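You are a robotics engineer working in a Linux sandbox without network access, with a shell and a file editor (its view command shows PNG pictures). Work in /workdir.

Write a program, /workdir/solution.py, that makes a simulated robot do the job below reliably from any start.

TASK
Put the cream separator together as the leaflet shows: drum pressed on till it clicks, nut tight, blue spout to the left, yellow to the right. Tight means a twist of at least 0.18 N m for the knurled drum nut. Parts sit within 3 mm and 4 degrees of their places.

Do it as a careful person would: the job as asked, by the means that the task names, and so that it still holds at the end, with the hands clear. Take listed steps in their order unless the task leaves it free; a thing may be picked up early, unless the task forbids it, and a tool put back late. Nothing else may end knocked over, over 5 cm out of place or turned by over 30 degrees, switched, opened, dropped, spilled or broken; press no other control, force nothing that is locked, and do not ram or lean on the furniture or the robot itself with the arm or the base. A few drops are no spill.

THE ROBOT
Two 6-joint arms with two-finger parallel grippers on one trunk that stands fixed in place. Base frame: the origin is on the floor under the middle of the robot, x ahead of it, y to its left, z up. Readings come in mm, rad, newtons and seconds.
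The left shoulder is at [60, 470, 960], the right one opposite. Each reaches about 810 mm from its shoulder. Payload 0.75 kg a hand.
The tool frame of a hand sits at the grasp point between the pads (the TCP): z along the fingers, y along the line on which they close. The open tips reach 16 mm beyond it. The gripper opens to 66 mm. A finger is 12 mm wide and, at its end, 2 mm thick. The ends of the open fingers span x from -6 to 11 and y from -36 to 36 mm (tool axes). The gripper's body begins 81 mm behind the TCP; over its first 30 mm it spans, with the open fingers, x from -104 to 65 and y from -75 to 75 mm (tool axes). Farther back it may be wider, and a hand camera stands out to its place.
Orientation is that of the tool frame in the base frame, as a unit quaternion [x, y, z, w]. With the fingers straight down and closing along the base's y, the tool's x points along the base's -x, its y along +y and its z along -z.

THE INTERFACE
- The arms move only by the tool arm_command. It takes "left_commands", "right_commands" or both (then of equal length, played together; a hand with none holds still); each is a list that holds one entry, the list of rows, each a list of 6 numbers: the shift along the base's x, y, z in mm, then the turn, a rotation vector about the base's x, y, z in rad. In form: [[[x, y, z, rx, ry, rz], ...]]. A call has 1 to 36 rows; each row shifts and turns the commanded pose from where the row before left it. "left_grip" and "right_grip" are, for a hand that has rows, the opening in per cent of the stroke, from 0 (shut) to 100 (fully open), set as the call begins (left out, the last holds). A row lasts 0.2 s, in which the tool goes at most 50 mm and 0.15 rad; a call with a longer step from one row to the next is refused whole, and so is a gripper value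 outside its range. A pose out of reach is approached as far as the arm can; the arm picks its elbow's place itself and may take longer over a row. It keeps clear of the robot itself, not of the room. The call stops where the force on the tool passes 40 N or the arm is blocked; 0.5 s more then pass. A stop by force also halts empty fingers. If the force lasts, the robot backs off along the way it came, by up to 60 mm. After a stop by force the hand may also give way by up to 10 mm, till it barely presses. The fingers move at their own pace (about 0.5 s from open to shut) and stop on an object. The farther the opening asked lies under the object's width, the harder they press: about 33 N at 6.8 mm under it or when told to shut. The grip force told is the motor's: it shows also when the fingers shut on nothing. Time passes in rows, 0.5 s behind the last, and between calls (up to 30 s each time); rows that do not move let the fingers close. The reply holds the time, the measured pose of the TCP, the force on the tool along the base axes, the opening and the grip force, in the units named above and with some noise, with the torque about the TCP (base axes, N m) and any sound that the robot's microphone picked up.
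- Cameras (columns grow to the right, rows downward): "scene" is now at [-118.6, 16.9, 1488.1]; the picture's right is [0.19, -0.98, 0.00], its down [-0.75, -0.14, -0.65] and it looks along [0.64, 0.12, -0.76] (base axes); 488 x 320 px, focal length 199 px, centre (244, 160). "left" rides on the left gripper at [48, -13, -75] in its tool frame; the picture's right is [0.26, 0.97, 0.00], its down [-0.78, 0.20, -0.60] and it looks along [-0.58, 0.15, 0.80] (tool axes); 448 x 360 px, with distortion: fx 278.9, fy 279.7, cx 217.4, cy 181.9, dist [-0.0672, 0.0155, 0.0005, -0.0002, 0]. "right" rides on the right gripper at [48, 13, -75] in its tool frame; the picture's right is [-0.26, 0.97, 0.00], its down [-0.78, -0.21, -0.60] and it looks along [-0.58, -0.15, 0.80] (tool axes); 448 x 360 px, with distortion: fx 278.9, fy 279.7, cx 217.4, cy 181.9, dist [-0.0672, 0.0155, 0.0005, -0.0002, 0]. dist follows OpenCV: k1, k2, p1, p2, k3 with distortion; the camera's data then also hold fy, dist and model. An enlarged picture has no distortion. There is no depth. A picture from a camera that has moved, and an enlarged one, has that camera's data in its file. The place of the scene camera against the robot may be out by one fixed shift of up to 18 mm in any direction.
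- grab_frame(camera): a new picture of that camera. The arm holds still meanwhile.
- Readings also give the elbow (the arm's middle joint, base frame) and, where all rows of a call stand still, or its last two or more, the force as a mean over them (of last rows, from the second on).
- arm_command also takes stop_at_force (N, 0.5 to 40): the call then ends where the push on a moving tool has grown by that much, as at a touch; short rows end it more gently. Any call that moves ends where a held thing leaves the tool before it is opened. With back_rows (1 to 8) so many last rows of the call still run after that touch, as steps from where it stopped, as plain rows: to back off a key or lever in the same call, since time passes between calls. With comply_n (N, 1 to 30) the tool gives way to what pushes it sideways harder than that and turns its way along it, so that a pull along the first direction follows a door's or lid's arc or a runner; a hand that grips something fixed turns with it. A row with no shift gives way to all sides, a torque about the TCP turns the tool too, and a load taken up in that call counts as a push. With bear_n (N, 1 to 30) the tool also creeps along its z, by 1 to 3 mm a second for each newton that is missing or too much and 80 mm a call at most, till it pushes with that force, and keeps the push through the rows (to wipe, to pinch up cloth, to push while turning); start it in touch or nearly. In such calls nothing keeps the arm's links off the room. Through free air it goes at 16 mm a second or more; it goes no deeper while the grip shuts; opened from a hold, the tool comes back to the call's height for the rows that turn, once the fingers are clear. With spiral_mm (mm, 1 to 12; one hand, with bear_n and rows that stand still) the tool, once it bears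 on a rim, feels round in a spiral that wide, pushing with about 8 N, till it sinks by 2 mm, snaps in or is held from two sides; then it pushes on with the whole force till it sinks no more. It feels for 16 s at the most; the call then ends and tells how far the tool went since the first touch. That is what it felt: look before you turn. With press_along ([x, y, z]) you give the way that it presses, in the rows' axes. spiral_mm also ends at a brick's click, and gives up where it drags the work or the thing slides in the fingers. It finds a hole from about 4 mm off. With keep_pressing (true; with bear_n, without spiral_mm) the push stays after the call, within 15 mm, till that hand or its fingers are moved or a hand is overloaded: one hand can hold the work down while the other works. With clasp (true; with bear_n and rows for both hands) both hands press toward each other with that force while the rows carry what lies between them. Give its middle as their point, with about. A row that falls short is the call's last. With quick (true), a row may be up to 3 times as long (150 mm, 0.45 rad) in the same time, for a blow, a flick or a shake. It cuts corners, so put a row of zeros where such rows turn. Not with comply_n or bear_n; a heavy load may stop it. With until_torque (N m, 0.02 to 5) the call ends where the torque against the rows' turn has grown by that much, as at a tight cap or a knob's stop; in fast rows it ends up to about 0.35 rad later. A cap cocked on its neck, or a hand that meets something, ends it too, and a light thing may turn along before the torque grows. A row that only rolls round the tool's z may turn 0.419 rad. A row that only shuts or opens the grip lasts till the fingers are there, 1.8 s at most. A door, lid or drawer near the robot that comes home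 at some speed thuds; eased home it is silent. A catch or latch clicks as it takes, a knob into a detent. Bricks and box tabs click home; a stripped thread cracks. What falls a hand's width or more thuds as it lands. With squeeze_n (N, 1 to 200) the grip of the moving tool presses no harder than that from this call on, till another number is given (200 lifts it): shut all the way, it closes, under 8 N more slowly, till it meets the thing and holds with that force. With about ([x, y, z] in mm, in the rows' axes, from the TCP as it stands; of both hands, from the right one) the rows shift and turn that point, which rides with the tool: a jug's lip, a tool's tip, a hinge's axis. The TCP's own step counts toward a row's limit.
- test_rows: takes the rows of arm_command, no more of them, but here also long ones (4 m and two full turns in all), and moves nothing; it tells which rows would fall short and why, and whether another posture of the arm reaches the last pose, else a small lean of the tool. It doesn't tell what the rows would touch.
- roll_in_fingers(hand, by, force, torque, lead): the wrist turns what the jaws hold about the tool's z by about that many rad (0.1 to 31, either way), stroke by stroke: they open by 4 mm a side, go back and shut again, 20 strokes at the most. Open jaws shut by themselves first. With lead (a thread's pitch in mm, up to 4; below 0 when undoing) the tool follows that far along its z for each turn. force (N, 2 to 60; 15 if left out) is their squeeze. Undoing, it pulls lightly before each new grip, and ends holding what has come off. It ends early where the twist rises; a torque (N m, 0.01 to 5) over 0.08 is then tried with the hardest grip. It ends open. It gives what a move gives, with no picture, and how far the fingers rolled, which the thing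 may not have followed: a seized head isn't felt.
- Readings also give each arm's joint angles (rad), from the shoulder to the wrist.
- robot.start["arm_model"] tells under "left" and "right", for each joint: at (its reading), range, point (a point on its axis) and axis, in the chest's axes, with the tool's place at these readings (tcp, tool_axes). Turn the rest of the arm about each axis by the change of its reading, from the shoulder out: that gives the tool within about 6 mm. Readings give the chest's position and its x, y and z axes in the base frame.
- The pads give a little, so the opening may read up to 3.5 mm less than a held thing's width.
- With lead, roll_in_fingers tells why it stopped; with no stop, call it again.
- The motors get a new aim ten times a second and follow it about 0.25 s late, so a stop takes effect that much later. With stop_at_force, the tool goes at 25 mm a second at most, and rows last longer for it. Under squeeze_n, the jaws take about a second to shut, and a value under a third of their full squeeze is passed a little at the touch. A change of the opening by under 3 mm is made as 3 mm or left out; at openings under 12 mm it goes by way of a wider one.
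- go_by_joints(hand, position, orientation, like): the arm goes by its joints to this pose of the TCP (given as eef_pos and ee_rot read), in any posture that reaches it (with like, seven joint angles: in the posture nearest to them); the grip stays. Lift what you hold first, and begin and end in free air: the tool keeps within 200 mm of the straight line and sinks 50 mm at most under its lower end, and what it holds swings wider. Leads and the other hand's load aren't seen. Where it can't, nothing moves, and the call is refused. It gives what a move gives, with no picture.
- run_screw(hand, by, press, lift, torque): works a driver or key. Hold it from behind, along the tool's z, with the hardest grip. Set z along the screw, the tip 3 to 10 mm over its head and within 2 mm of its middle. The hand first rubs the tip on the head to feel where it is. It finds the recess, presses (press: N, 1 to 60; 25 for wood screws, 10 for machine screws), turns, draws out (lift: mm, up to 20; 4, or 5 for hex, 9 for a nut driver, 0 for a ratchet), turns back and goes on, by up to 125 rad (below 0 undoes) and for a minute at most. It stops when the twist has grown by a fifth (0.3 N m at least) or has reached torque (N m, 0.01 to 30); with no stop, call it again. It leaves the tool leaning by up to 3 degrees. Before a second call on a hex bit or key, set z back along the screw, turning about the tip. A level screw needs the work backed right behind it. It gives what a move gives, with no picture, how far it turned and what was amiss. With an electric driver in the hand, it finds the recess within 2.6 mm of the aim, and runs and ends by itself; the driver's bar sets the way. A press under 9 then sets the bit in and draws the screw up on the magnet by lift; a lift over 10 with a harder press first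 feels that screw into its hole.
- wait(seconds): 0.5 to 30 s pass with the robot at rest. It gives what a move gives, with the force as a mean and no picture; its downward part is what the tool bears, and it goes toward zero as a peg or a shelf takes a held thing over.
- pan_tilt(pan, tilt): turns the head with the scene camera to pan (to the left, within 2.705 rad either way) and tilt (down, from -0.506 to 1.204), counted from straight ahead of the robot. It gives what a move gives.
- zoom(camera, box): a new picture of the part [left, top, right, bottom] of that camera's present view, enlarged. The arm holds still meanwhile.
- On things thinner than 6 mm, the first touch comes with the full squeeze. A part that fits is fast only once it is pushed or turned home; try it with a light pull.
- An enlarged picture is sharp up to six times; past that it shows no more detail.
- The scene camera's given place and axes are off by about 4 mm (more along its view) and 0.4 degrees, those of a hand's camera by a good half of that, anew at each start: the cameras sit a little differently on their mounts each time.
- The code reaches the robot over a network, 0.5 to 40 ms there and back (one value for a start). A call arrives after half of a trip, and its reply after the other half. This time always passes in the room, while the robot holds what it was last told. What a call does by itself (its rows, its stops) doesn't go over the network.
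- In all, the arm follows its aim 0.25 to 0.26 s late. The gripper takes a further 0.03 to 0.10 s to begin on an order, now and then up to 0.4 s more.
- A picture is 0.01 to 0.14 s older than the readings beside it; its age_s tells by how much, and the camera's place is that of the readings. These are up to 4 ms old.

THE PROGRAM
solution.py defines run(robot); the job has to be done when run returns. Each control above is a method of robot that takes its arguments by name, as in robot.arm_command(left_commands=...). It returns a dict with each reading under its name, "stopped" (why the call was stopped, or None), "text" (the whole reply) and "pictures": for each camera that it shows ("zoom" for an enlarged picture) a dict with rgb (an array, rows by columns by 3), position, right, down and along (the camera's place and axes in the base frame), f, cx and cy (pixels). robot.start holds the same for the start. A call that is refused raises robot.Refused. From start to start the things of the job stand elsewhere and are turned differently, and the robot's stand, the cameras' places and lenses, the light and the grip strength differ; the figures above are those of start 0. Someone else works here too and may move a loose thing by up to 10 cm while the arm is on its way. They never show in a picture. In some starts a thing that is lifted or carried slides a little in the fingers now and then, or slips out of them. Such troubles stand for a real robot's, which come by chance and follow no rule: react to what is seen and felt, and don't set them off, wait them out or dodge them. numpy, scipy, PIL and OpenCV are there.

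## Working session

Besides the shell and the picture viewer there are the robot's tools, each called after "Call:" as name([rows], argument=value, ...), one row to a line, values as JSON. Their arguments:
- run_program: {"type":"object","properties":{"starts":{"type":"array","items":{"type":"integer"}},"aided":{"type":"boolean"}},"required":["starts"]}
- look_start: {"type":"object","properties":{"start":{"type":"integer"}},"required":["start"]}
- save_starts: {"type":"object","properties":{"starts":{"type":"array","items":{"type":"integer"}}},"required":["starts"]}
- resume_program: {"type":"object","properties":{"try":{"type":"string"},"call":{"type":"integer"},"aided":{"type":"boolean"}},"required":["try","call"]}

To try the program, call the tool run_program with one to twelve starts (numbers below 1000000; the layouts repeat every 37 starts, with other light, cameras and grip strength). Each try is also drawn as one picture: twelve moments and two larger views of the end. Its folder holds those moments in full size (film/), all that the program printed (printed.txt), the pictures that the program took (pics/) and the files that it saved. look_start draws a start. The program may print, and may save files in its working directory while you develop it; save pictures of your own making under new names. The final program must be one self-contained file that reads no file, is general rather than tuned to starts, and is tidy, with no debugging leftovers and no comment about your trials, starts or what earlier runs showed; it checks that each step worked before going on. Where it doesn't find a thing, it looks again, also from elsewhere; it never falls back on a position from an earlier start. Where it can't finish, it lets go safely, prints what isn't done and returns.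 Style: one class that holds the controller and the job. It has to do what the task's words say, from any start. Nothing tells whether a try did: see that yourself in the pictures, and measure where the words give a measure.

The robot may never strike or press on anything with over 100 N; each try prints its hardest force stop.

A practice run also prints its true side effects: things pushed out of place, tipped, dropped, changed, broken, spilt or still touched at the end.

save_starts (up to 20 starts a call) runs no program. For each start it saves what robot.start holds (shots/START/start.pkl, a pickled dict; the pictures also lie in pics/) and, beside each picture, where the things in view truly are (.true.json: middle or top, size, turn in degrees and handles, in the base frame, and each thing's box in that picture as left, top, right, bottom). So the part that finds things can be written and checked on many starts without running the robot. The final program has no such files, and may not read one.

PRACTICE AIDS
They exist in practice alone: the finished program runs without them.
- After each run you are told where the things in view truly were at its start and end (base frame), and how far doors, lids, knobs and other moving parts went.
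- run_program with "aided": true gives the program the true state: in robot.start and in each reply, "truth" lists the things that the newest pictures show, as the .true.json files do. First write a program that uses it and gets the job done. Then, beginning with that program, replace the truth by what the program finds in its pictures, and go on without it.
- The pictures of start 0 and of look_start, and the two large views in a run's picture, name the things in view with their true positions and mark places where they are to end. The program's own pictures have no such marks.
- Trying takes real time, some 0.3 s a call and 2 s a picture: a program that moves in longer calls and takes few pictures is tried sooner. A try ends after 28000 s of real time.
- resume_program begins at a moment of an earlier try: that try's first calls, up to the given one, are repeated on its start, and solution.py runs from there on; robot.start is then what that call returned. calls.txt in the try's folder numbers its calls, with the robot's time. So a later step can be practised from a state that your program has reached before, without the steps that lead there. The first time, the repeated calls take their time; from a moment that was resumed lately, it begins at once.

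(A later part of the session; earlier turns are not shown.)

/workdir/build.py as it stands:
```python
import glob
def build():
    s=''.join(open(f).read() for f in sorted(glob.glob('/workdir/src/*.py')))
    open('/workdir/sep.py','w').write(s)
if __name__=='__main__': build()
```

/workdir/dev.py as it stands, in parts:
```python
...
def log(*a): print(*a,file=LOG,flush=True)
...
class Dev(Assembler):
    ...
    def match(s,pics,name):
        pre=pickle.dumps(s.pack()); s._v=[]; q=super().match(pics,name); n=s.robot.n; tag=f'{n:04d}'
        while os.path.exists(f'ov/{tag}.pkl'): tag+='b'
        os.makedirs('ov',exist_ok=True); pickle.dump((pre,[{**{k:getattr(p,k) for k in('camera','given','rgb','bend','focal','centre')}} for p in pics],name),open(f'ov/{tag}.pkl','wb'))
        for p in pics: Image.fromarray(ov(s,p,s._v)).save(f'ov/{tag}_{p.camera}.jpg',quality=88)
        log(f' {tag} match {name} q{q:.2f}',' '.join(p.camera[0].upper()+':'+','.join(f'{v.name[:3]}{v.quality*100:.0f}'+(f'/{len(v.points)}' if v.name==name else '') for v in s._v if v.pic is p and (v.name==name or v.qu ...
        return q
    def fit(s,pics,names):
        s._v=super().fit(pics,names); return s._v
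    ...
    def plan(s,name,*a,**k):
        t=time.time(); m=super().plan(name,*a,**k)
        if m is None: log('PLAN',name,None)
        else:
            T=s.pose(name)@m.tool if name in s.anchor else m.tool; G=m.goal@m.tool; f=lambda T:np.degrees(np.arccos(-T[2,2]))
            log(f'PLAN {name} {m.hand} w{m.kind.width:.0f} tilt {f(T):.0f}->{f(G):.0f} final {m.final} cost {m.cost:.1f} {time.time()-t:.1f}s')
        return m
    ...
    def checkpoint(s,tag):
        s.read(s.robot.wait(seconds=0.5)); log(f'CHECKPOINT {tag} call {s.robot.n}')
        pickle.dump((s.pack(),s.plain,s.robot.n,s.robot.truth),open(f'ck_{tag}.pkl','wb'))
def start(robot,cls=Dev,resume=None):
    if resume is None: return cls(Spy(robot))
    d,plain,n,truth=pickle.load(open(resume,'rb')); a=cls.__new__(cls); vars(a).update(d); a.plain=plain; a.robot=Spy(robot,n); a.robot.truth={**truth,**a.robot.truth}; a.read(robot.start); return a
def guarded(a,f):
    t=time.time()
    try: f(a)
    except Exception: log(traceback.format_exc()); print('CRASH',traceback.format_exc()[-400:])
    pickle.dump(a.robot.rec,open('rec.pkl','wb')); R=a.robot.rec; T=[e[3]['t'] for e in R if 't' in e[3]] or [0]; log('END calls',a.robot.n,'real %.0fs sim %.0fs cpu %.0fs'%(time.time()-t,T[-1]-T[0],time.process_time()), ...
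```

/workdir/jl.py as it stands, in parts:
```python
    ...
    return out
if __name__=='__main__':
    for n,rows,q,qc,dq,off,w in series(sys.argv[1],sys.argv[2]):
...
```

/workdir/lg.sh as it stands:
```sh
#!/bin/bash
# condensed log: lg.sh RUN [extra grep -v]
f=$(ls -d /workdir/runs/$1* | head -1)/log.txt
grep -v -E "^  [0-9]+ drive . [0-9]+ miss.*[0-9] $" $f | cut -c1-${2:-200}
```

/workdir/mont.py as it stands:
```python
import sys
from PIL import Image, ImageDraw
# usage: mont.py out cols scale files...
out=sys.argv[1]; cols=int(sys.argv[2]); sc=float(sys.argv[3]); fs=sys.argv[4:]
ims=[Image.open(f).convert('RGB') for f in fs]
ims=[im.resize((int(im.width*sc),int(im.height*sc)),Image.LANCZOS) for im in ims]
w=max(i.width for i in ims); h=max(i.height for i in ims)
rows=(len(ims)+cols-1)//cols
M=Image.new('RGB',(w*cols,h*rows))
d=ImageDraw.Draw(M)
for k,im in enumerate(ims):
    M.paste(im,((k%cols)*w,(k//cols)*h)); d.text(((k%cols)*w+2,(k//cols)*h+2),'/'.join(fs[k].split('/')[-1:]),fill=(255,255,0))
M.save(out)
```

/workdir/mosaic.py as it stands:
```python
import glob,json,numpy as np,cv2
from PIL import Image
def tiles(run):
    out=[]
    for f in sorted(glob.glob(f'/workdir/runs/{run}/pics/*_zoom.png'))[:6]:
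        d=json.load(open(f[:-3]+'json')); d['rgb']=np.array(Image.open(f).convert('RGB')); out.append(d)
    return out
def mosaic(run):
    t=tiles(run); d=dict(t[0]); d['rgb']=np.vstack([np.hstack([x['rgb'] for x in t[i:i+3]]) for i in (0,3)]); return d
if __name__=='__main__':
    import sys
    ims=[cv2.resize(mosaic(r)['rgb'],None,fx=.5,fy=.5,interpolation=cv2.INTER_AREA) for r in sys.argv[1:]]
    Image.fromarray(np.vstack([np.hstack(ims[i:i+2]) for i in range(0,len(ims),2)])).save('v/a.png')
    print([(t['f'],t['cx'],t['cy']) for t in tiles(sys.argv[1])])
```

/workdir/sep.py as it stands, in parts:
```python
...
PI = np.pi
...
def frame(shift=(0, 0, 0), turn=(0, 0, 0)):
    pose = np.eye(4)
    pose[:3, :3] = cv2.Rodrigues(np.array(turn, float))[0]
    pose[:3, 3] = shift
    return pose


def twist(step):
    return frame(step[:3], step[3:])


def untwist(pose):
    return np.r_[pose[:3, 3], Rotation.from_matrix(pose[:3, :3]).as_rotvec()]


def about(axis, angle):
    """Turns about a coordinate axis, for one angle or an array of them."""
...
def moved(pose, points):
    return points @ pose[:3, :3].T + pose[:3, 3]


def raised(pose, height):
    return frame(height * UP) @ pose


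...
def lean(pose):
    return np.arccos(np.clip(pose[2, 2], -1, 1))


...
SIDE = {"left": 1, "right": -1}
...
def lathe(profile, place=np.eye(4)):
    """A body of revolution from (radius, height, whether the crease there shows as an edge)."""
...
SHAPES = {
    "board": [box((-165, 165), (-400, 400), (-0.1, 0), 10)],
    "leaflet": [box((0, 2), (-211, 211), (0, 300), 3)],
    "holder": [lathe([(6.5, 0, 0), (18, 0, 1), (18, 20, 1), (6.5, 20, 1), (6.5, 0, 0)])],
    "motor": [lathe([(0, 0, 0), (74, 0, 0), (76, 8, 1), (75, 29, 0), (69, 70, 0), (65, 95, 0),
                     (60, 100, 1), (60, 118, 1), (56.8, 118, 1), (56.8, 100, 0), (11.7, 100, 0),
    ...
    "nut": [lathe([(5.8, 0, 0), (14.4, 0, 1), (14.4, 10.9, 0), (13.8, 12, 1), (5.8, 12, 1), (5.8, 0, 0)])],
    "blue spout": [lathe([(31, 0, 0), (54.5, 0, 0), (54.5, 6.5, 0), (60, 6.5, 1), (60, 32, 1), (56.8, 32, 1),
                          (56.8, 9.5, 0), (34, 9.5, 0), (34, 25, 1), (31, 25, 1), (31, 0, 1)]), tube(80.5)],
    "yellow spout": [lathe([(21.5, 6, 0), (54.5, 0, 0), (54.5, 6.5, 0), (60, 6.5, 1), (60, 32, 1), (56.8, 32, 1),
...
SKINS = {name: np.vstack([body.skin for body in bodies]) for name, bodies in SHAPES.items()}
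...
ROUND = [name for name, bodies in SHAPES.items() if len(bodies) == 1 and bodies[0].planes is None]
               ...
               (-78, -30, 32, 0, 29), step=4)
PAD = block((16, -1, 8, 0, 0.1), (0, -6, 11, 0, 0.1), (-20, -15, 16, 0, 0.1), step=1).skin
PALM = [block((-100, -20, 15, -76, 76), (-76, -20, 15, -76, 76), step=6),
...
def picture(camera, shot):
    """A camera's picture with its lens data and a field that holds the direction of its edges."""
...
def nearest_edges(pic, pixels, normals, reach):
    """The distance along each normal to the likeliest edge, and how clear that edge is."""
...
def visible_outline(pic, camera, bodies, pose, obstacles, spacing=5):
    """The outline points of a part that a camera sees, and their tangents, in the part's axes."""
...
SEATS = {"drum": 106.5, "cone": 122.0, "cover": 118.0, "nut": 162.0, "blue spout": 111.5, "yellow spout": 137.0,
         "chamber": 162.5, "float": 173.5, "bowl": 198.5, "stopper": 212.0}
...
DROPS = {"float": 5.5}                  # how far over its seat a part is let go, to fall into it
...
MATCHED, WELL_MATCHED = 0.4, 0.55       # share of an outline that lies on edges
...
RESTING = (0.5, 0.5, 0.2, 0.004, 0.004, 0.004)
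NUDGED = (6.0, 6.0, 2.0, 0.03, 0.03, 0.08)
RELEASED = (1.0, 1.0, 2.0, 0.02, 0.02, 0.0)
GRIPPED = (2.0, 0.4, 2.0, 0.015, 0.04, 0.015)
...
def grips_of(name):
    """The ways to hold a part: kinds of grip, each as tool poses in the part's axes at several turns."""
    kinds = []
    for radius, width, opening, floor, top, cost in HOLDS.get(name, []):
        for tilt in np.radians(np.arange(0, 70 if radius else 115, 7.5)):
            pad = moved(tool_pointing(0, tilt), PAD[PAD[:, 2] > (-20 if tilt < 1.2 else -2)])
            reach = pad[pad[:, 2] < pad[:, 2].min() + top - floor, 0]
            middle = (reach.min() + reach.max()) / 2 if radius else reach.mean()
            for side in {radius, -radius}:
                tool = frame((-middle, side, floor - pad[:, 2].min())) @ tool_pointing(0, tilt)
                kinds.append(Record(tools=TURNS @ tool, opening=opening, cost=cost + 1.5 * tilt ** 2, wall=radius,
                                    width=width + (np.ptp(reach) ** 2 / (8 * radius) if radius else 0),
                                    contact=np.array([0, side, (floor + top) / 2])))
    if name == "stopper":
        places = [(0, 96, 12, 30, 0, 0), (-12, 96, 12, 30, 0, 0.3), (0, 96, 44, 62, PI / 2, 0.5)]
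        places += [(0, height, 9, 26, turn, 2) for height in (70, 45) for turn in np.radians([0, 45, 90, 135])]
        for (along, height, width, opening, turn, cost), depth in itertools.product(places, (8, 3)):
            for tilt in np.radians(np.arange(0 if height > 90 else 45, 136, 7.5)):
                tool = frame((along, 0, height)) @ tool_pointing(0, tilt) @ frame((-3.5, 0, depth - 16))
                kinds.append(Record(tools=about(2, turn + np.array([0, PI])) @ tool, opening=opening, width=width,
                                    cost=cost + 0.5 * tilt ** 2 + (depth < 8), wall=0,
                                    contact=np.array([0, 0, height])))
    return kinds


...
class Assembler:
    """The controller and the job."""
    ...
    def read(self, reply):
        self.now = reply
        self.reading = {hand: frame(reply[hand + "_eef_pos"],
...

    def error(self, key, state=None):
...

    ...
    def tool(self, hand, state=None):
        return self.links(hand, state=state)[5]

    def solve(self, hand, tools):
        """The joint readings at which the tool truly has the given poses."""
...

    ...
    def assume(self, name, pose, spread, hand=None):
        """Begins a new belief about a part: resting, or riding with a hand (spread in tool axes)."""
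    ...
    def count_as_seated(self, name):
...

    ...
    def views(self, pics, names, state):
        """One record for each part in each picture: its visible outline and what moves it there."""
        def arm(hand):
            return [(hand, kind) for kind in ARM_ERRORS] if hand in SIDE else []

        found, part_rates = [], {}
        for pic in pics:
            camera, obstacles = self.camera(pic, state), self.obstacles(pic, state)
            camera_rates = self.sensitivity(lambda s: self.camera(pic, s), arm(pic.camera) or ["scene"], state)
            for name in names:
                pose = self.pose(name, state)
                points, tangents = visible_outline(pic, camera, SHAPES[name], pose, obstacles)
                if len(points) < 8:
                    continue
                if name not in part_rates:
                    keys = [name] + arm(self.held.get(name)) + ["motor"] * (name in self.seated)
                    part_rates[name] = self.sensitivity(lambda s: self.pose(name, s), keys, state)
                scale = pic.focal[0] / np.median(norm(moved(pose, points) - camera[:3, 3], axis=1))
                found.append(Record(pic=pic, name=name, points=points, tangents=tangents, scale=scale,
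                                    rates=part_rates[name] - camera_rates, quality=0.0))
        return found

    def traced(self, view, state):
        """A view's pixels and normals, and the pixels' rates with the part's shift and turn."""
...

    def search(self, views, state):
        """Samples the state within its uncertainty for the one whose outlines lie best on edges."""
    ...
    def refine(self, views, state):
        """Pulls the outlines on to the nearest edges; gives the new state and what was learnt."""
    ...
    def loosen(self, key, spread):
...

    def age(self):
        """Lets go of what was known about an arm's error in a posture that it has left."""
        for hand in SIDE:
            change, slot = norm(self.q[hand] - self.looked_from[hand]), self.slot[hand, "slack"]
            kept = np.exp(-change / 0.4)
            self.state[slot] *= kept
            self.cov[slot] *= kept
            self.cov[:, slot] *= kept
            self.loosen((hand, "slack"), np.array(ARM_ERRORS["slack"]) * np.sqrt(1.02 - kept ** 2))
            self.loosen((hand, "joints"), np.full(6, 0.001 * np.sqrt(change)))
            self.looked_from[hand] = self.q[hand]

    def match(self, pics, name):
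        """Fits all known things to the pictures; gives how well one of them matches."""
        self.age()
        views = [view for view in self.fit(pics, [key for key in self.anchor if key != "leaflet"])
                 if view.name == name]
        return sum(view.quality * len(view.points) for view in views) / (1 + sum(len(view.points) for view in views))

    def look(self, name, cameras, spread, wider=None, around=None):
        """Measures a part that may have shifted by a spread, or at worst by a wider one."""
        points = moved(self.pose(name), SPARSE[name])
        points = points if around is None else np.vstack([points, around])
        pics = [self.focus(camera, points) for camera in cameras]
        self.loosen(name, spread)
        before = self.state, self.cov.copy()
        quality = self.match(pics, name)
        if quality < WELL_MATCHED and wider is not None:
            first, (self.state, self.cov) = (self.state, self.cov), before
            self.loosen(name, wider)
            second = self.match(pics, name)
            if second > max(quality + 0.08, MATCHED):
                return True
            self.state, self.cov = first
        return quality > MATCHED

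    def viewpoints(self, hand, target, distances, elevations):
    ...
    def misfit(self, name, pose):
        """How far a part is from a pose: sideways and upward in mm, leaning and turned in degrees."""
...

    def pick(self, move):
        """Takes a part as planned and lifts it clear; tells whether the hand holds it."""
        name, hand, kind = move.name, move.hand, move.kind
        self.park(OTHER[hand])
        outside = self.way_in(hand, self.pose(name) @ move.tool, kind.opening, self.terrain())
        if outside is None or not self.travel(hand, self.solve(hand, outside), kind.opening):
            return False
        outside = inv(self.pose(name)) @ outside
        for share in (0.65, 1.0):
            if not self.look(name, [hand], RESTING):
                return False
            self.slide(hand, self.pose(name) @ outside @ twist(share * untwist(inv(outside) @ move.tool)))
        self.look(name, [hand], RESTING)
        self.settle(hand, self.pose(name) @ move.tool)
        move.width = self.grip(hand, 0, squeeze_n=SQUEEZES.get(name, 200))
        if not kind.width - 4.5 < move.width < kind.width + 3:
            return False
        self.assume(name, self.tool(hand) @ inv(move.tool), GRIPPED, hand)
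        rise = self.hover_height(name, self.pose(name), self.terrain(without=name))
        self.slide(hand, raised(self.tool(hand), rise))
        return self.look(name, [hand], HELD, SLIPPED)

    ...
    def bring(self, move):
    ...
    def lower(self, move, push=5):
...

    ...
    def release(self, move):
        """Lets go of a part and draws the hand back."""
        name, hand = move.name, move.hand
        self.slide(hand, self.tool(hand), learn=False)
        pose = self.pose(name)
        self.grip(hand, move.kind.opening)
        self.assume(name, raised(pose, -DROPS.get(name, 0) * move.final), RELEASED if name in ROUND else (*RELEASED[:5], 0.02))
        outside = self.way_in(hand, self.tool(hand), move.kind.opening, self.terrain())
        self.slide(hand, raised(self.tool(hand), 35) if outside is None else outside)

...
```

```bash
cd /workdir; cat > ed.py <<'EOF'
import glob
def sub(a,b,fn=None):
    hits=[f for f in ([fn] if fn else sorted(glob.glob('/workdir/src/*.py'))) if a in open(f).read()]
    assert len(hits)==1,(hits,a[:80]); s=open(hits[0]).read(); assert s.count(a)==1,(s.count(a),a[:80]); open(hits[0],'w').write(s.replace(a,b))
EOF
python - <<'EOF'
from ed import sub
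sub('''[(31, 0, 0), (54.5, 0, 0), (54.5, 6.5, 0), (60, 6.5, 1), (60, 32, 1), (56.8, 32, 1),
                          (56.8, 9.5, 0), (34, 9.5, 0), (34, 25, 1), (31, 25, 1), (31, 0, 1)]''','''[(31, 6, 0), (54.5, 0, 0), (54.5, 6.5, 0), (60, 6.5, 1), (60, 32, 1), (56.8, 32, 1),
                          (56.8, 9.5, 0), (34, 9.5, 0), (34, 25, 1), (31, 25, 1), (31, 6, 1)]''')
sub('''(0, -6, 11, 0, 0.1), (-20, -15, 16, 0, 0.1), step=1)''','''(0, -6, 11, 0, 0.1), (-5, -8, 12, 0, 0.1), step=1)''')
sub('''PAD[PAD[:, 2] > (-20 if tilt < 1.2 else -2)]''','''PAD''')
sub('''            for name in names:
                pose = self.pose(name, state)
                points, tangents = visible_outline(pic, camera, SHAPES[name], pose, obstacles)
''','''            for name, body in ((name, body) for name in names for body in SHAPES[name]):
                pose = self.pose(name, state)
                points, tangents = visible_outline(pic, camera, [body], pose, obstacles)
''')
sub('''"""One record for each part in each picture''','''"""One record for each body in each picture''')
sub('''found.append(Record(pic=pic, name=name, points=points, tangents=tangents, scale=scale,''','''found.append(Record(pic=pic, name=name, body=body, points=points, tangents=tangents, scale=scale,''')
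sub('''        """Fits all known things to the pictures; gives how well one of them matches."""
        self.age()
        views = [view for view in self.fit(pics, [key for key in self.anchor if key != "leaflet"])
                 if view.name == name]
        return sum(view.quality * len(view.points) for view in views) / (1 + sum(len(view.points) for view in views))
''','''        """Fits all known things to the pictures; gives how well each body of one of them matches, if in view."""
        self.age()
        views, qualities = self.fit(pics, [key for key in self.anchor if key != "leaflet"]), []
        for body in SHAPES[name]:
            shares = [view.quality for view in views if view.body is body for _ in view.points]
            if len(shares) > 15:
                qualities.append(np.mean(shares))
        return qualities or [0.0]
''')
sub('''        quality = self.match(pics, name)
        if quality < WELL_MATCHED and wider is not None:
            first, (self.state, self.cov) = (self.state, self.cov), before
            self.loosen(name, wider)
            second = self.match(pics, name)
            if second > max(quality + 0.08, MATCHED):
                return True
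            self.state, self.cov = first
        return quality > MATCHED
''','''        qualities = self.match(pics, name)
        if min(qualities) < WELL_MATCHED and wider is not None:
            first, (self.state, self.cov) = (self.state, self.cov), before
            self.loosen(name, wider)
            self.loosen_turn(name, np.zeros(3), 0.0 if name in ROUND else 0.1)
            second = self.match(pics, name)
            if np.mean(second) > max(np.mean(qualities) + 0.05, MATCHED):
                return True
            self.state, self.cov = first
        return qualities[0] > MATCHED
''')
sub('''    def age(self):''','''    def loosen_turn(self, name, point, spread):
        """Allows for a part having turned about the upright through one of its points."""
        pose = twist(self.error(name)) @ self.anchor[name][1]
        way = spread * np.r_[np.cross(moved(pose, point), pose[:3, 2]), pose[:3, 2]]
        self.cov[self.slot[name], self.slot[name]] += np.outer(way, way)

    def age(self):''')
sub('''        self.assume(name, self.tool(hand) @ inv(move.tool), GRIPPED, hand)
''','''        self.assume(name, self.tool(hand) @ inv(move.tool), GRIPPED, hand)
        if kind.wall:
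            self.loosen_turn(name, move.tool[:3, 3], 0.04)
''')
sub('''        self.assume(name, raised(pose, -DROPS.get(name, 0) * move.final), RELEASED if name in ROUND else (*RELEASED[:5], 0.02))
''','''        self.assume(name, raised(pose, -DROPS.get(name, 0) * move.final), RELEASED)
        self.loosen_turn(name, np.zeros(3), 0.0 if name in ROUND else 0.02)
''')
sub('''log(f' {tag} match {name} q{q:.2f}',''','''log(f' {tag} match {name} q'+'/'.join('%.2f'%x for x in q),''','/workdir/dev.py')
EOF
python build.py
cat >> dev.py <<'EOF'
def tr(a,n):
    T=a.robot.truth; M=np.array([*T['motor']['centre'][:2],758]); t=T[n]; L=SKINS[n]
    P=frame(t['centre'],(0,0,np.radians(t['yaw'])))@frame(-(L.max(0)+L.min(0))/2)
    log('TRUE',n,(P[:3,3]-M).round(1),'yaw',t['yaw'],'tilt',t['tilt'],'foot',np.array(t['foot_top_z'])-758,'motor',T['motor']['centre'],T['motor']['yaw'])
EOF
cat > solution.py <<'EOF'
import sys; sys.path.insert(0,'/workdir')
from dev import *
def job(a):
    a.seated.remove('blue spout'); a.assume('blue spout',a.pose('motor')@frame((-164,-148,0),(0,0,PI)),(1,1,.2,.003,.003,.02))
    for n in ('blue spout','yellow spout','chamber'):
        m=a.move=a.plan(n,11)
        if not m.final: return
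        ok=a.pick(m); log('pick',ok); tr(a,n)
        if not ok: return
        log('bring',a.bring(m)); tr(a,n); a.checkpoint(n[:3]+'_over')
        log('lower',a.lower(m,2),a.misfit(n,m.goal)); tr(a,n); log('lower',a.lower(m,6),a.misfit(n,m.goal)); tr(a,n)
        a.release(m); a.look(n,['scene',*SIDE],RESTING,NUDGED); tr(a,n); a.count_as_seated(n); a.checkpoint(n[:3])
def run(robot): guarded(start(robot,resume='/workdir/runs/024_start0/ck_blu.pkl'),job)
EOF
```

```text
(no output)
```

Call:
resume_program(try="024_start0", call=466, aided=true)

```text
start 0: the program ran to its end; ended at 780 s after 129 calls; force stops 0; side effects: none; picture: runs/025_start0/film.png
truly, at the start (base frame, mm): dividing cone middle [400.0, -12.0, 775.0], turned -90.0 degrees; drum cover middle [411.0, -130.0, 780.0], turned 51.0 degrees; skim milk spout middle [605.0, -215.0, 774.0], turned 0.0 degrees; cream spout middle [401.0, -286.0, 774.0], turned 107.0 degrees; float chamber middle [420.0, 197.0, 779.0], turned -90.0 degrees; milk float middle [408.0, 403.0, 769.0], turned 18.0 degrees; separator bowl middle [580.0, 323.0, 800.0], turned -90.0 degrees; milk stopper middle [695.0, 107.0, 802.0], turned -122.0 degrees; separator drum middle [400.0, 75.0, 792.0], turned -90.0 degrees; knurled drum nut middle [490.0, -100.0, 764.0], turned -90.0 degrees; separator motor middle [565.0, 25.0, 820.0], turned -90.0 degrees; dairy board middle [515.0, 25.0, 764.0], turned -90.0 degrees
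truly, at the end (base frame, mm): skim milk spout middle [561.0, 63.0, 886.0], turned 180.0 degrees; cream spout middle [562.0, -10.0, 912.0], turned 2.0 degrees; float chamber middle [562.0, 22.0, 943.0], turned 160.0 degrees; milk float middle [408.0, 403.0, 769.0], turned 18.0 degrees; separator bowl middle [580.0, 323.0, 800.0], turned -90.0 degrees; milk stopper middle [695.0, 107.0, 802.0], turned -122.0 degrees; separator motor middle [561.0, 23.0, 820.0], turned -93.0 degrees; dairy board middle [515.0, 25.0, 764.0], turned -90.0 degrees; cream separator leaflet middle [839.0, -266.0, 883.0], turned -96.0 degrees
```

```bash
cd /workdir; ./lg.sh 025 190
```

```text
PLAN blue spout left w4 tilt 37->37 final True cost 0.8 0.1s
  468 grip l 19 -> 19.0 f0.1
 0470 match blue spout q0.42 L:blu42/280 (-165.1 -147.7 -0.2 tilt 0.0 0.1 yaw 180.0) err[-0.1 -0.1 -0.2] tt0
 0472 match blue spout q0.41 L:blu41/190 (-165.3 -147.7 -0.2 tilt -0.1 0.2 yaw 180.0) err[-0.3 -0.1 -0.3] tt0
 0474 match blue spout q0.59 L:blu59/128 (-165.3 -147.3 -0.1 tilt -0.2 0.1 yaw 180.0) err[-0.3  0.2 -0.2] tt0
  477 grip l 0 -> 2.7 f32.6
 0479 match blue spout q0.41 L:blu41/125 (-161.6 -153.9 8.1 tilt -1.6 3.2 yaw 177.3) err[ 3.9 -4.7 -6.2] tt0
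 0479b match blue spout q0.46 L:blu46/126 (-160.7 -155.2 7.5 tilt -1.7 3.2 yaw 179.2) err[ 3.5 -5.8 -6.8] tt0
pick True
TRUE blue spout [-164.  -148.5   12. ] yaw 180.0 tilt 0 foot [12. 44.] motor [561.0, 23.0, 820.0] -93.0
  481 grip r 66 -> 66.1 f0.0
 0485 match blue spout q0.35/0.10 S:blu65/67,blu40/12 L:mot26,yel46,cov39,nut34,blu38/106 R:bow49,sto49,nut46,blu29/418,blu0/36 (0.2 5.1 141.5 tilt 1.0 -1.5 yaw -179.2) err[ 2.9  0.2 -3.4] t
 0485b match blue spout q0.47/0.12 S:blu69/57,blu50/10 L:mot42,yel40,nut38,blu47/93 R:sto45,blu43/417,blu2/38 (-1.7 5.7 143.2 tilt 2.2 -2.8 yaw -178.8) err[ 1.1  0.4 -0.8] tt4
bring False
TRUE blue spout [ -0.9   4.6 146. ] yaw -177.0 tilt 4 foot [138. 185.] motor [561.0, 23.0, 820.0] -93.0
CHECKPOINT blu_over call 486
  487 drive l 5 miss [0.8 0.6 0.6|0.5 0.1 -0.2] F [ 4 -3  4] w2.7 {'push': 2, 'learn': False}
 0490 match blue spout q0.43/0.03 S:blu73/59 L:yel43,cov39,blu36/91 R:bow50,sto44,dru41,nut44,blu39/334,blu3/35 (-0.4 1.3 112.6 tilt 0.4 -0.8 yaw 179.9) err[ 1.8 -0.5 -2.8] tt2
 0490b match blue spout q0.46/0.72 S:blu72/59 L:yel42,blu44/89 R:bow50,sto45,dru35,nut39,blu41/315,blu72/38 (-0.7 1.0 112.6 tilt 0.8 -0.5 yaw -178.8) err[ 0.7 -0.6 -3.1] tt2
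lower True [1.03 1.06 0.95 1.21]
TRUE blue spout [ -1.3   1.5 116. ] yaw -179.0 tilt 2 foot [111. 152.] motor [561.0, 23.0, 820.0] -93.0
  491 drive l 1 miss [1.2 0.4 -0.5|0.2 -0.1 -0.1] F [ 4 -4  8] w2.7 {'push': 6, 'learn': False}
 0494 match blue spout q0.41/0.75 S:blu70/52 L:yel43,blu30/65 R:bow50,sto40,dru48,nut46,blu39/328,blu75/34 (1.1 0.8 111.8 tilt -0.3 -0.3 yaw -179.8) err[ 0.8 -0.8 -3. ] tt2
 0494b match blue spout q0.42/0.23 S:blu76/51 L:yel43,blu37/66 R:sto39,dru45,nut45,blu37/320,blu23/38 (1.2 1.5 113.2 tilt -0.1 -1.8 yaw 177.9) err[ 2.7 -0.5 -0.5] tt2
lower True [1.32 0.33 0.39 0.21]
TRUE blue spout [  0.    1.5 115. ] yaw -180.0 tilt 2 foot [111. 151.] motor [561.0, 23.0, 820.0] -93.0
  495 drive l 1 miss [-0.2 0.1 0.0|-0.2 -0.0 0.1] F [-1  0  0] w2.7 {'learn': False}
  496 grip l 19 -> 19.4 f0.1
 0500 match blue spout q0.50/0.30 S:blu74/149,blu27/18 L:yel46,blu42/229 R:sto47,dru47,nut47,blu45/426,blu31/35 (0.2 0.3 112.1 tilt 0.2 -0.2 yaw -179.7) err[-1.  -0.2  0.3] tt0
 0500b match blue spout q0.45/0.30 S:blu65/148,blu49/22 L:yel49,blu40/226 R:bow50,sto47,nut47,blu40/426,blu17/33 (0.4 -0.8 110.9 tilt 0.8 1.3 yaw 179.9) err[-0.3 -0.9 -2. ] tt0
TRUE blue spout [  1.    0.5 112. ] yaw 180.0 tilt 0 foot [112. 144.] motor [561.0, 23.0, 820.0] -93.0
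CHECKPOINT blu call 501
PLAN yellow spout right w4 tilt 38->37 final True cost 2.9 0.1s
  503 grip r 19 -> 19.4 f0.0
 0505 match yellow spout q0.73/0.17 R:yel73/196,yel17/64 (-191.5 -319.3 0.2 tilt 0.4 -0.0 yaw 108.5) err[-0.1  0.1  0. ] tt0
 0507 match yellow spout q0.67/0.27 R:yel67/173,yel27/44 (-191.5 -319.3 0.3 tilt 0.6 -0.0 yaw 108.5) err[-0.1  0.1 -0. ] tt0
 0509 match yellow spout q0.70/0.31 R:yel70/128,yel31/36 (-191.4 -319.2 0.3 tilt 0.7 -0.1 yaw 108.5) err[ 0.1  0.2 -0.1] tt0
  514 grip r 0 -> 2.3 f32.9
 0516 match yellow spout q0.59/0.24 R:yel59/145,yel24/37 (-192.7 -317.8 15.0 tilt 1.7 0.6 yaw 107.2) err[ 0.2  0.1 -0. ] tt2
 0516b match yellow spout q0.63/0.26 R:yel63/147,yel26/36 (-193.0 -317.8 14.9 tilt 2.0 1.1 yaw 106.4) err[ 0.2 -0.2 -0.4] tt2
pick True
TRUE yellow spout [-192.9 -316.5   14. ] yaw 105.0 tilt 2 foot [11. 49.] motor [561.0, 23.0, 820.0] -93.0
  518 grip l 66 -> 66.1 f0.1
 0522 match yellow spout q0.62/0.13 S:blu28,yel80/256,yel49/10 L:blu49,yel61/420 R:yel33/137,yel2/35 (1.8 -1.2 172.7 tilt 0.9 -0.4 yaw 1.3) err[ 2.8 -0.3  0.4] tt1
 0522b match yellow spout q0.72/0.32 S:blu28,yel82/256,yel63/14 L:blu49,yel71/406 R:blu49,yel60/141,yel19/34 (1.8 -0.9 172.4 tilt 1.1 -1.0 yaw -4.9) err[-0.7 -0.  -0.1] tt1
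 0527 match yellow spout q0.71/0.21 S:blu30,yel82/267,yel41/12 L:blu48,yel67/419 R:yel59/135,yel14/33 (-0.3 -0.5 172.8 tilt 0.4 0.2 yaw -0.2) err[-1.4 -0.5 -0.1] tt1
 0527b match yellow spout q0.71/0.16 S:blu30,yel82/265,yel26/12 L:blu48,yel69/419 R:yel59/129,yel12/33 (-0.3 -0.6 172.9 tilt 0.3 0.2 yaw -0.3) err[-1.4 -0.5  0. ] tt1
 0533 match yellow spout q0.74/0.22 S:blu32,yel80/247,yel40/8 L:cov35,yel71/416 R:dru32,nut42,blu24,yel72/97,yel17/33 (0.8 -0.4 148.5 tilt -0.1 0.1 yaw -0.4) err[-1.4 -0.3 -0.5] tt0
 0533b match yellow spout q0.73/0.22 S:blu32,yel79/250,yel38/8 L:cov35,yel69/420 R:dru26,nut43,blu45,yel73/94,yel18/35 (0.8 -0.4 148.4 tilt -0.1 0.1 yaw 0.0) err[-1.2 -0.4 -0.5] tt0
bring True
TRUE yellow spout [  0.8  -0.  149. ] yaw 2.0 tilt 0 foot [148. 181.] motor [561.0, 23.0, 820.0] -93.0
CHECKPOINT yel_over call 534
  535 drive r 2 miss [-0.3 -0.3 0.7|0.1 -0.0 0.0] F [2 3 6] w1.9 {'push': 2, 'learn': False}
 0538 match yellow spout q0.72/0.20 S:cov46,blu27,yel81/237,yel13/8 L:dru48,blu11,yel68/362 R:yel66/83,yel21/33 (0.1 0.1 138.0 tilt 0.2 -0.3 yaw -0.1) err[-1.  -0.  -0.2] tt0
 0538b match yellow spout q0.73/0.22 S:blu28,yel83/244 L:dru49,blu18,yel68/389 R:yel66/82,yel22/35 (0.0 0.2 138.0 tilt 0.2 -0.5 yaw -1.0) err[-1.5  0.  -0.3] tt0
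lower True [0.23 0.96 0.35 0.1 ]
TRUE yellow spout [ -0.2  -0.  138. ] yaw 2.0 tilt 0 foot [138. 171.] motor [561.0, 23.0, 820.0] -93.0
  539 drive r 1 miss [-0.3 -0.8 0.6|-0.1 0.2 -0.0] F [-5 -6  4] w1.9 {'push': 6, 'learn': False}
 0542 match yellow spout q0.73/0.18 S:cov47,blu50,blu26,yel83/231,yel10/8 L:mot48,dru48,blu13,yel66/360 R:yel70/83,yel20/34 (-0.8 -0.7 137.8 tilt 0.3 -0.1 yaw -0.0) err[-0.7 -0.7 -0.2] tt0
 0542b match yellow spout q0.74/0.24 S:blu26,yel85/239,yel36/9 L:mot48,dru49,blu15,yel67/373 R:yel70/84,yel20/33 (-0.9 -0.5 137.9 tilt 0.4 -0.3 yaw -1.8) err[-1.8 -0.6 -0.3] tt0
lower True [0.95 0.85 0.32 0.01]
TRUE yellow spout [ -1.2  -0.  138. ] yaw 2.0 tilt 0 foot [138. 171.] motor [561.0, 23.0, 820.0] -93.0
  543 drive r 1 miss [0.6 0.6 3.6|0.3 -0.2 -0.0] F [-1  0  0] w1.9 {'learn': False}
  544 grip r 19 -> 19.0 f0.0
 0548 match yellow spout q0.74/0.20 S:dru30,blu27,yel85/278,yel34/23 L:mot49,blu14,yel66/409,yel2/36 R:dru32,yel74/156,yel28/40 (-0.1 0.2 137.7 tilt 0.2 -0.1 yaw -0.1) err[-1.1  0.2 -0.4] tt
 0548b match yellow spout q0.73/0.21 S:dru31,blu27,yel84/281,yel23/22 L:mot48,blu14,yel67/416,yel22/35 R:dru29,yel72/156,yel19/48 (-0.1 0.2 137.6 tilt 0.2 -0.1 yaw -0.1) err[-1.1  0.2 -0.4] 
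TRUE yellow spout [ -0.2  -0.  138. ] yaw 2.0 tilt 0 foot [138. 170.] motor [561.0, 23.0, 820.0] -93.0
CHECKPOINT yel call 549
PLAN chamber left w4 tilt 38->37 final True cost 1.6 0.1s
  551 grip l 19 -> 19.4 f0.2
 0553 match chamber q0.42 L:cha42/301 (-141.8 174.0 0.5 tilt 0.0 -0.0) err[-0.8 -0.   0.5] tt0
 0555 match chamber q0.44 L:cha44/201 (-141.5 174.3 0.6 tilt -0.0 -0.0) err[-0.5  0.3  0.6] tt0
 0557 match chamber q0.48 L:cha48/95 (-141.6 174.3 0.7 tilt 0.1 -0.2) err[-0.5  0.2  0.7] tt0
  560 grip l 0 -> 3.0 f33.1
 0562 match chamber q0.43 L:cha43/80 (-141.4 173.6 13.8 tilt -1.1 -1.5) err[-0.8 -0.9  0.8] tt1
 0562b match chamber q0.57 L:cha57/74 (-142.1 172.9 14.7 tilt 0.7 -1.2) err[-0.8 -1.5  1.7] tt1
pick True
TRUE chamber [-141.  174.   13.] yaw -90.0 tilt 1 foot [11. 56.] motor [561.0, 23.0, 820.0] -93.0
  564 grip r 66 -> 65.7 f0.1
 0568 match chamber q0.45 S:blu23,yel34,cha82/102 L:cha25/75 R:flo24,cha34/217 (1.6 -1.0 186.6 tilt -0.7 -0.3) err[-0.7 -0.1  0.5] tt0
 0568b match chamber q0.50 S:blu24,yel36,cha77/102 L:cha41/71 R:cha42/228 (1.9 -0.8 186.8 tilt -0.7 -0.9) err[-0.3 -0.1  0.8] tt0
 0574 match chamber q0.52 S:blu24,yel36,cha84/100 L:cha49/69 R:yel30,cha41/265 (-0.6 -0.5 173.0 tilt -0.1 0.4) err[-0.7 -0.4  1. ] tt1
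 0574b match chamber q0.63 S:blu24,yel37,cha85/101 L:cha41/74 R:yel27,cha62/251 (0.0 -1.1 172.0 tilt 0.2 1.0) err[ 0.1 -0.7  0. ] tt1
 0579 match chamber q0.60 S:blu26,yel38,cha87/98 L:cha45/78 R:cha55/262 (0.4 0.3 175.3 tilt -0.4 -0.0) err[ 0.2 -0.7 -0.7] tt1
bring True
TRUE chamber [  0.   1. 176.] yaw 160.0 tilt 1 foot [175. 218.] motor [561.0, 23.0, 820.0] -93.0
CHECKPOINT cha_over call 580
  581 drive l 2 miss [-0.1 0.1 1.3|-0.0 -0.1 0.1] F [ 1 -2  4] w3.0 {'push': 2, 'learn': False}
 0584 match chamber q0.62 S:blu18,yel38,cha87/97 L:nut7,blu49,cha43/75 R:yel27,cha59/288 (0.4 0.1 163.8 tilt -0.1 -0.1) err[ 0.4  0.1 -0.2] tt0
lower True [0.51 1.33 0.16 0.  ]
TRUE chamber [  0.  -0. 164.] yaw 160.0 tilt 0 foot [164. 207.] motor [561.0, 23.0, 820.0] -93.0
  585 drive l 1 miss [1.0 -0.5 0.7|-0.3 -0.4 -0.2] F [ 3 -2 11] w3.0 {'push': 6, 'learn': False}
 0588 match chamber q0.60 S:blu24,yel38,cha88/82 L:nut2,blu49,cha46/60 R:yel36,cha55/281 (1.1 -0.6 163.5 tilt -0.5 0.3) err[ 0.9 -0.5 -0.5] tt0
lower True [1.53 1.03 0.61 0.  ]
TRUE chamber [  0.  -0. 164.] yaw 160.0 tilt 0 foot [164. 207.] motor [561.0, 23.0, 820.0] -93.0
  589 drive l 1 miss [-0.2 -0.9 0.2|-0.4 -0.2 -0.1] F [ 6 -4  2] w3.0 {'learn': False}
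  590 grip l 19 -> 19.0 f0.1
 0594 match chamber q0.55 S:blu25,yel45,cha79/154 L:dru0,nut0,yel31,cha44/216 R:blu41,yel43,yel46,cha51/353 (0.8 -1.3 164.0 tilt -0.2 -0.3) err[-0.3 -0.4 -0. ] tt0
 0594b match chamber q0.57 S:blu25,yel45,cha82/152 L:dru0,nut0,yel29,cha38/217 R:blu42,yel46,yel43,cha58/354 (0.9 -1.7 163.5 tilt 0.0 0.2) err[-0.1 -0.6 -0.5] tt0
TRUE chamber [  1.  -1. 164.] yaw 160.0 tilt 0 foot [164. 206.] motor [561.0, 23.0, 820.0] -93.0
CHECKPOINT cha call 595
END calls 595 real 174s sim 137s cpu 15s {'wait': (6, 7), 'arm_command': (63, 131), 'grab_frame': (27, 11), 'zoom': (33, 12)}
```

```bash
cd /workdir; R=runs/025_start0/ov; python mont.py v/a.png 3 0.6 $R/0470_left.jpg $R/0479b_left.jpg $R/0485b_right.jpg $R/0500_right.jpg $R/0507_right.jpg $R/0548_right.jpg $R/0553_left.jpg $R/0574b_left.jpg $R/0594_right.jpg
```

```text
(no output)
```

View /workdir/v/a.png

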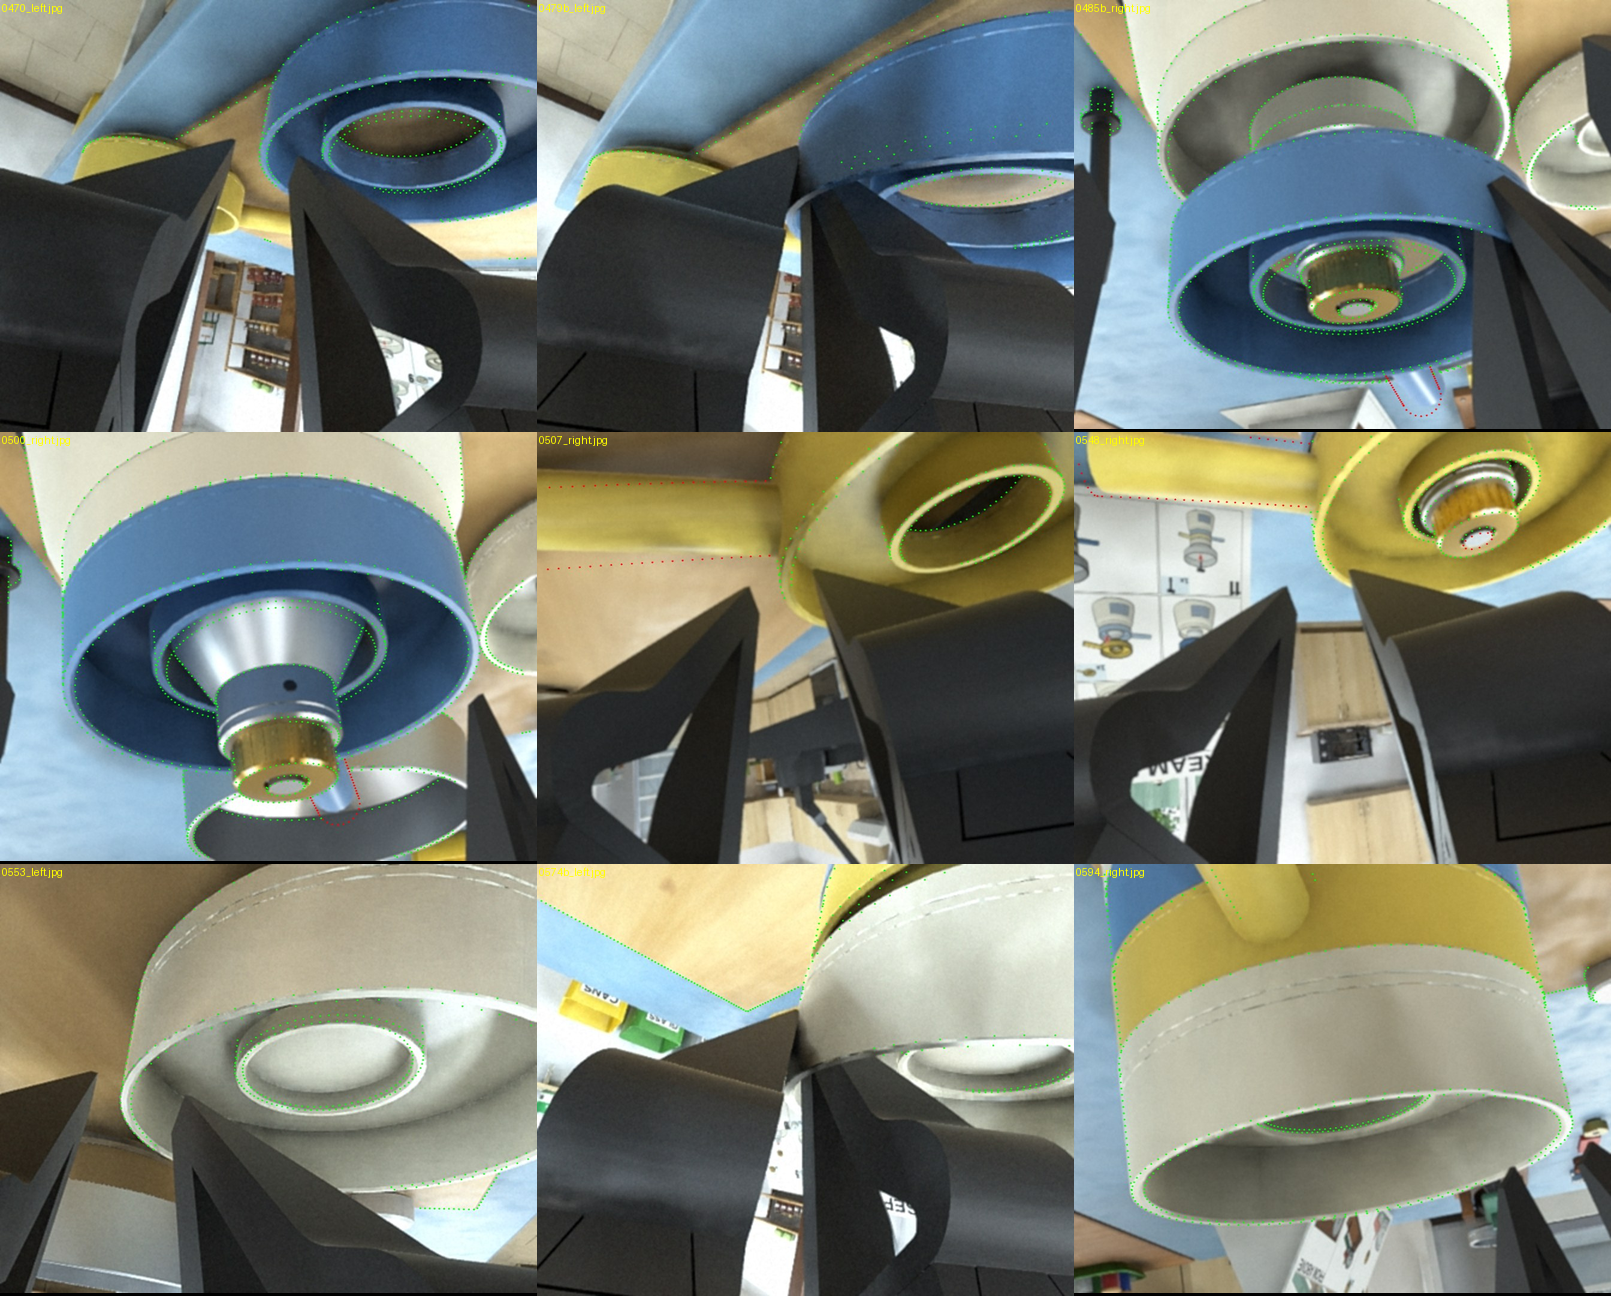

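```bash
cd /workdir; cat > sf.py <<'EOF'
"""joint shape refinement from ov pickles: sf.py runs... [name:r|z:old:new ...]"""
from off import *
import os,sys,collections
TUBE={n:dict(h=17.,s=0.) for n in('blue spout','yellow spout')}
def getpic(p):
    g=p['given']; q=picture(p['camera'],dict(position=g[:3,3],right=g[:3,0],down=g[:3,1],along=g[:3,2],rgb=p['rgb'],f=p['focal'][0],fy=p['focal'][1],cx=p['centre'][0]+.5,cy=p['centre'][1]+.5,dist=p['bend'])); return q
def load(fn):
    pre,pics,name=pickle.load(open(fn,'rb')); a=Assembler.__new__(Assembler); vars(a).update(pickle.loads(pre)); return a,[getpic(p) for p in pics],name
def locate(body,pts):
    L=moved(inv(body.place),pts); r=norm(L[:,:2],axis=1); p=np.c_[r,L[:,2]]; A=body.profile[:-1]; D=np.diff(body.profile,axis=0)
    t=np.clip(((p[:,None]-A)*D).sum(2)/(D**2).sum(1),0,1); d=norm(A+t[...,None]*D-p[:,None],axis=2); k=d.argmin(1)
    return k,t[np.arange(len(k)),k],np.c_[L[:,:2]/r[:,None],0*r]@body.place[:3,:3].T
def params():
    K=[]
    for n in SHAPES:
        for b,B in enumerate(SHAPES[n]):
            if B.planes is None:
                for c in(0,1): K+=[(n,b,c,v) for v in sorted(set(B.profile[:,c])) if v!=0]
                if b and 'spout' in n: K+=[(n,b,'h',0),(n,b,'s',0)]
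    return K
if __name__=='__main__':
    files=[f for r in sys.argv[1:] if ':' not in r for f in sorted(glob.glob(f'runs/{r.split("/")[0]}*/ov/*[0-9].pkl')) if '/' not in r or int(r.split('/')[1].split('-')[0])<=int(f[-8:-4])<=int(r.split('-')[1])]
    print(len(files)); ST={}
    for it,reach in enumerate((5,4,3,2.5,2,2)):
        K=params(); H=np.eye(len(K))*np.array([1/.03**2 if k[2]=='s' else 1 for k in K])*2; g=np.zeros(len(K)); hits=collections.defaultdict(list); Q=collections.defaultdict(list)
        for f in files:
            a,pics,name=load(f); a.age()
            for n in a.anchor:
                if n in a.held: a.loosen(n,(1.5,1.5,1.5,.03,.03,.03))
                elif n in SEATS:
                    P=inv(a.pose('motor'))@a.pose(n); z=P[2,3]
                    if n in a.seated and n!='nut':
                        Y=about(2,np.arctan2(P[1,0],P[0,0])); a.assume(n,frame((*P[:2,3],SEATS[n]))@Y,(1,1,.15,.002,.002,.03)); a.seated.append(n)
                    elif abs(z)<1 and lean(P)<.02: a.assume(n,a.pose('motor')@frame((*P[:2,3],0))@about(2,np.arctan2(P[1,0],P[0,0])),(1,1,.05,.001,.001,.03))
                    else: a.loosen(n,(1,1,1,.01,.01,.03))
            names=[k for k in a.anchor if k!='leaflet']; st=ST.get(f)
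            if st is None:
                V=a.views(pics,names,a.state)
                if not V: continue
                st=a.search(V,a.state)
            V=a.views(pics,names,st); st,_=a.refine(V,st); N=len(st); A=np.zeros((N,N)); b=np.zeros(N); B=np.zeros((N,len(K))); C=np.zeros((len(K),)*2); c=np.zeros(len(K))
            for v in V:
                Q[v.name,SHAPES[v.name].index(v.body) if len(SHAPES[v.name])==1 else int(v.body is SHAPES[v.name][1]),v.pic.camera=='scene']+=[v.quality]*len(v.points)
                if v.quality<(.3 if v.body is SHAPES[v.name][0] else .0): continue
                px,nr,rt=a.traced(v,st); co=max(1,.4*v.scale); gap,cl=nearest_edges(v.pic,px,nr,reach*co); w=cl/(1+(gap/co/(.4*reach))**2)**2*min(1,60/len(gap))/(.3**2+(.2*v.scale)**2)
                J6=(nr[...,None]*rt).sum(1); J=J6@v.rates; G=np.zeros((len(gap),len(K))); Jp=J6[:,:3]@a.pose(v.name,st)[:3,:3]
                if v.body.planes is None:
                    bi=int(v.body is not SHAPES[v.name][0]); k,t,rad=locate(v.body,v.points); pr=v.body.profile; d=[(Jp*rad).sum(1),Jp@v.body.place[:3,2]]
                    for j,key in enumerate(K):
                        if key[:2]==(v.name,bi):
                            G[:,j]=Jp[:,2] if key[2]=='h' else Jp[:,2]*(v.points[:,1]+60.5) if key[2]=='s' else d[key[2]]*((pr[k,key[2]]==key[3])*(1-t)+(pr[k+1,key[2]]==key[3])*t)
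                    for kk,tt,hh in zip(k,t,(cl>0)*np.exp(-(gap/co)**2)): hits[v.name,bi,kk+(0 if tt<.01 else 1 if tt>.99 else .5)].append(hh)
                A+=J.T@(J*w[:,None]); b+=J.T@(w*gap); B+=J.T@(G*w[:,None]); C+=G.T@(G*w[:,None]); c+=G.T@(w*gap)
            P=np.linalg.solve(np.eye(N)+a.cov@A,a.cov); d0=a.state-st; dx=d0+P@(b-A@d0)
            H+=C-B.T@P@B; g+=c-B.T@dx; ST[f]=st
        d=np.linalg.solve(H,g); sd=np.sqrt(np.diag(inv(H)))
        for n in SHAPES:
            for bi,Bd in enumerate(SHAPES[n]):
                if Bd.planes is None:
                    pr=Bd.profile.copy(); place=Bd.place.copy()
                    for key,x in zip(K,d):
                        if key[:2]==(n,bi):
                            if key[2]=='h': place[2,3]+=x
                            elif key[2]=='s': place=place@about(0,x)
                            else: pr[Bd.profile[:,key[2]]==key[3],key[2]]+=x
                    SHAPES[n][bi]=lathe(np.c_[pr,np.isin(np.arange(len(pr)),Bd.creases)],place)
        print(it,abs(d).max().round(2),' '.join(f"{k[0][:3]}{k[1] or ''}{'S' if k[2] else ''}:{np.mean(v)*100:.0f}" for k,v in sorted(Q.items())),flush=True)
    for n in SHAPES:
        for bi,Bd in enumerate(SHAPES[n]):
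            if Bd.planes is None:
                h=lambda k:('%d'%(100*np.mean(hits[n,bi,k])) if len(hits[n,bi,k])>20 else '')
                print(n,bi,' '.join(f"({r:.1f},{z:.1f}){h(i)}"+(f" -{h(i+.5)}-" if h(i+.5) else '') for i,(r,z) in enumerate(Bd.profile)),untwist(Bd.place).round(3) if bi else '')
EOF
python - <<'EOF'
from ed import sub
sub('(34, 25, 1), (31, 25, 1)','(34, 22.3, 1), (31, 22.3, 1)')
sub('(26.5, 21.8, 1), (24, 21.8, 1)','(26.5, 24, 1), (24, 24, 1)')
sub('(PI / 2, 0, 0)))','(PI / 2 + 0.06, 0, 0)))')
sub('"blue spout": 111.5, "yellow spout": 137.0,','"blue spout": 112.0, "yellow spout": 138.0,')
sub('"chamber": 162.5, "float": 173.5, "bowl": 198.5, "stopper": 212.0}','"chamber": 164.0, "float": 175.0, "bowl": 200.0, "stopper": 213.5}')
EOF
time python sf.py 020 024/420-491 025
```

```text
76Traceback (most recent call last):
  File "/workdir/sf.py", line 28, in <module>
    for n in a.anchor:
             ^^^^^^^^
RuntimeError: dictionary keys changed during iteration

real	0m0.696s
user	0m0.808s
sys	0m0.078s
```

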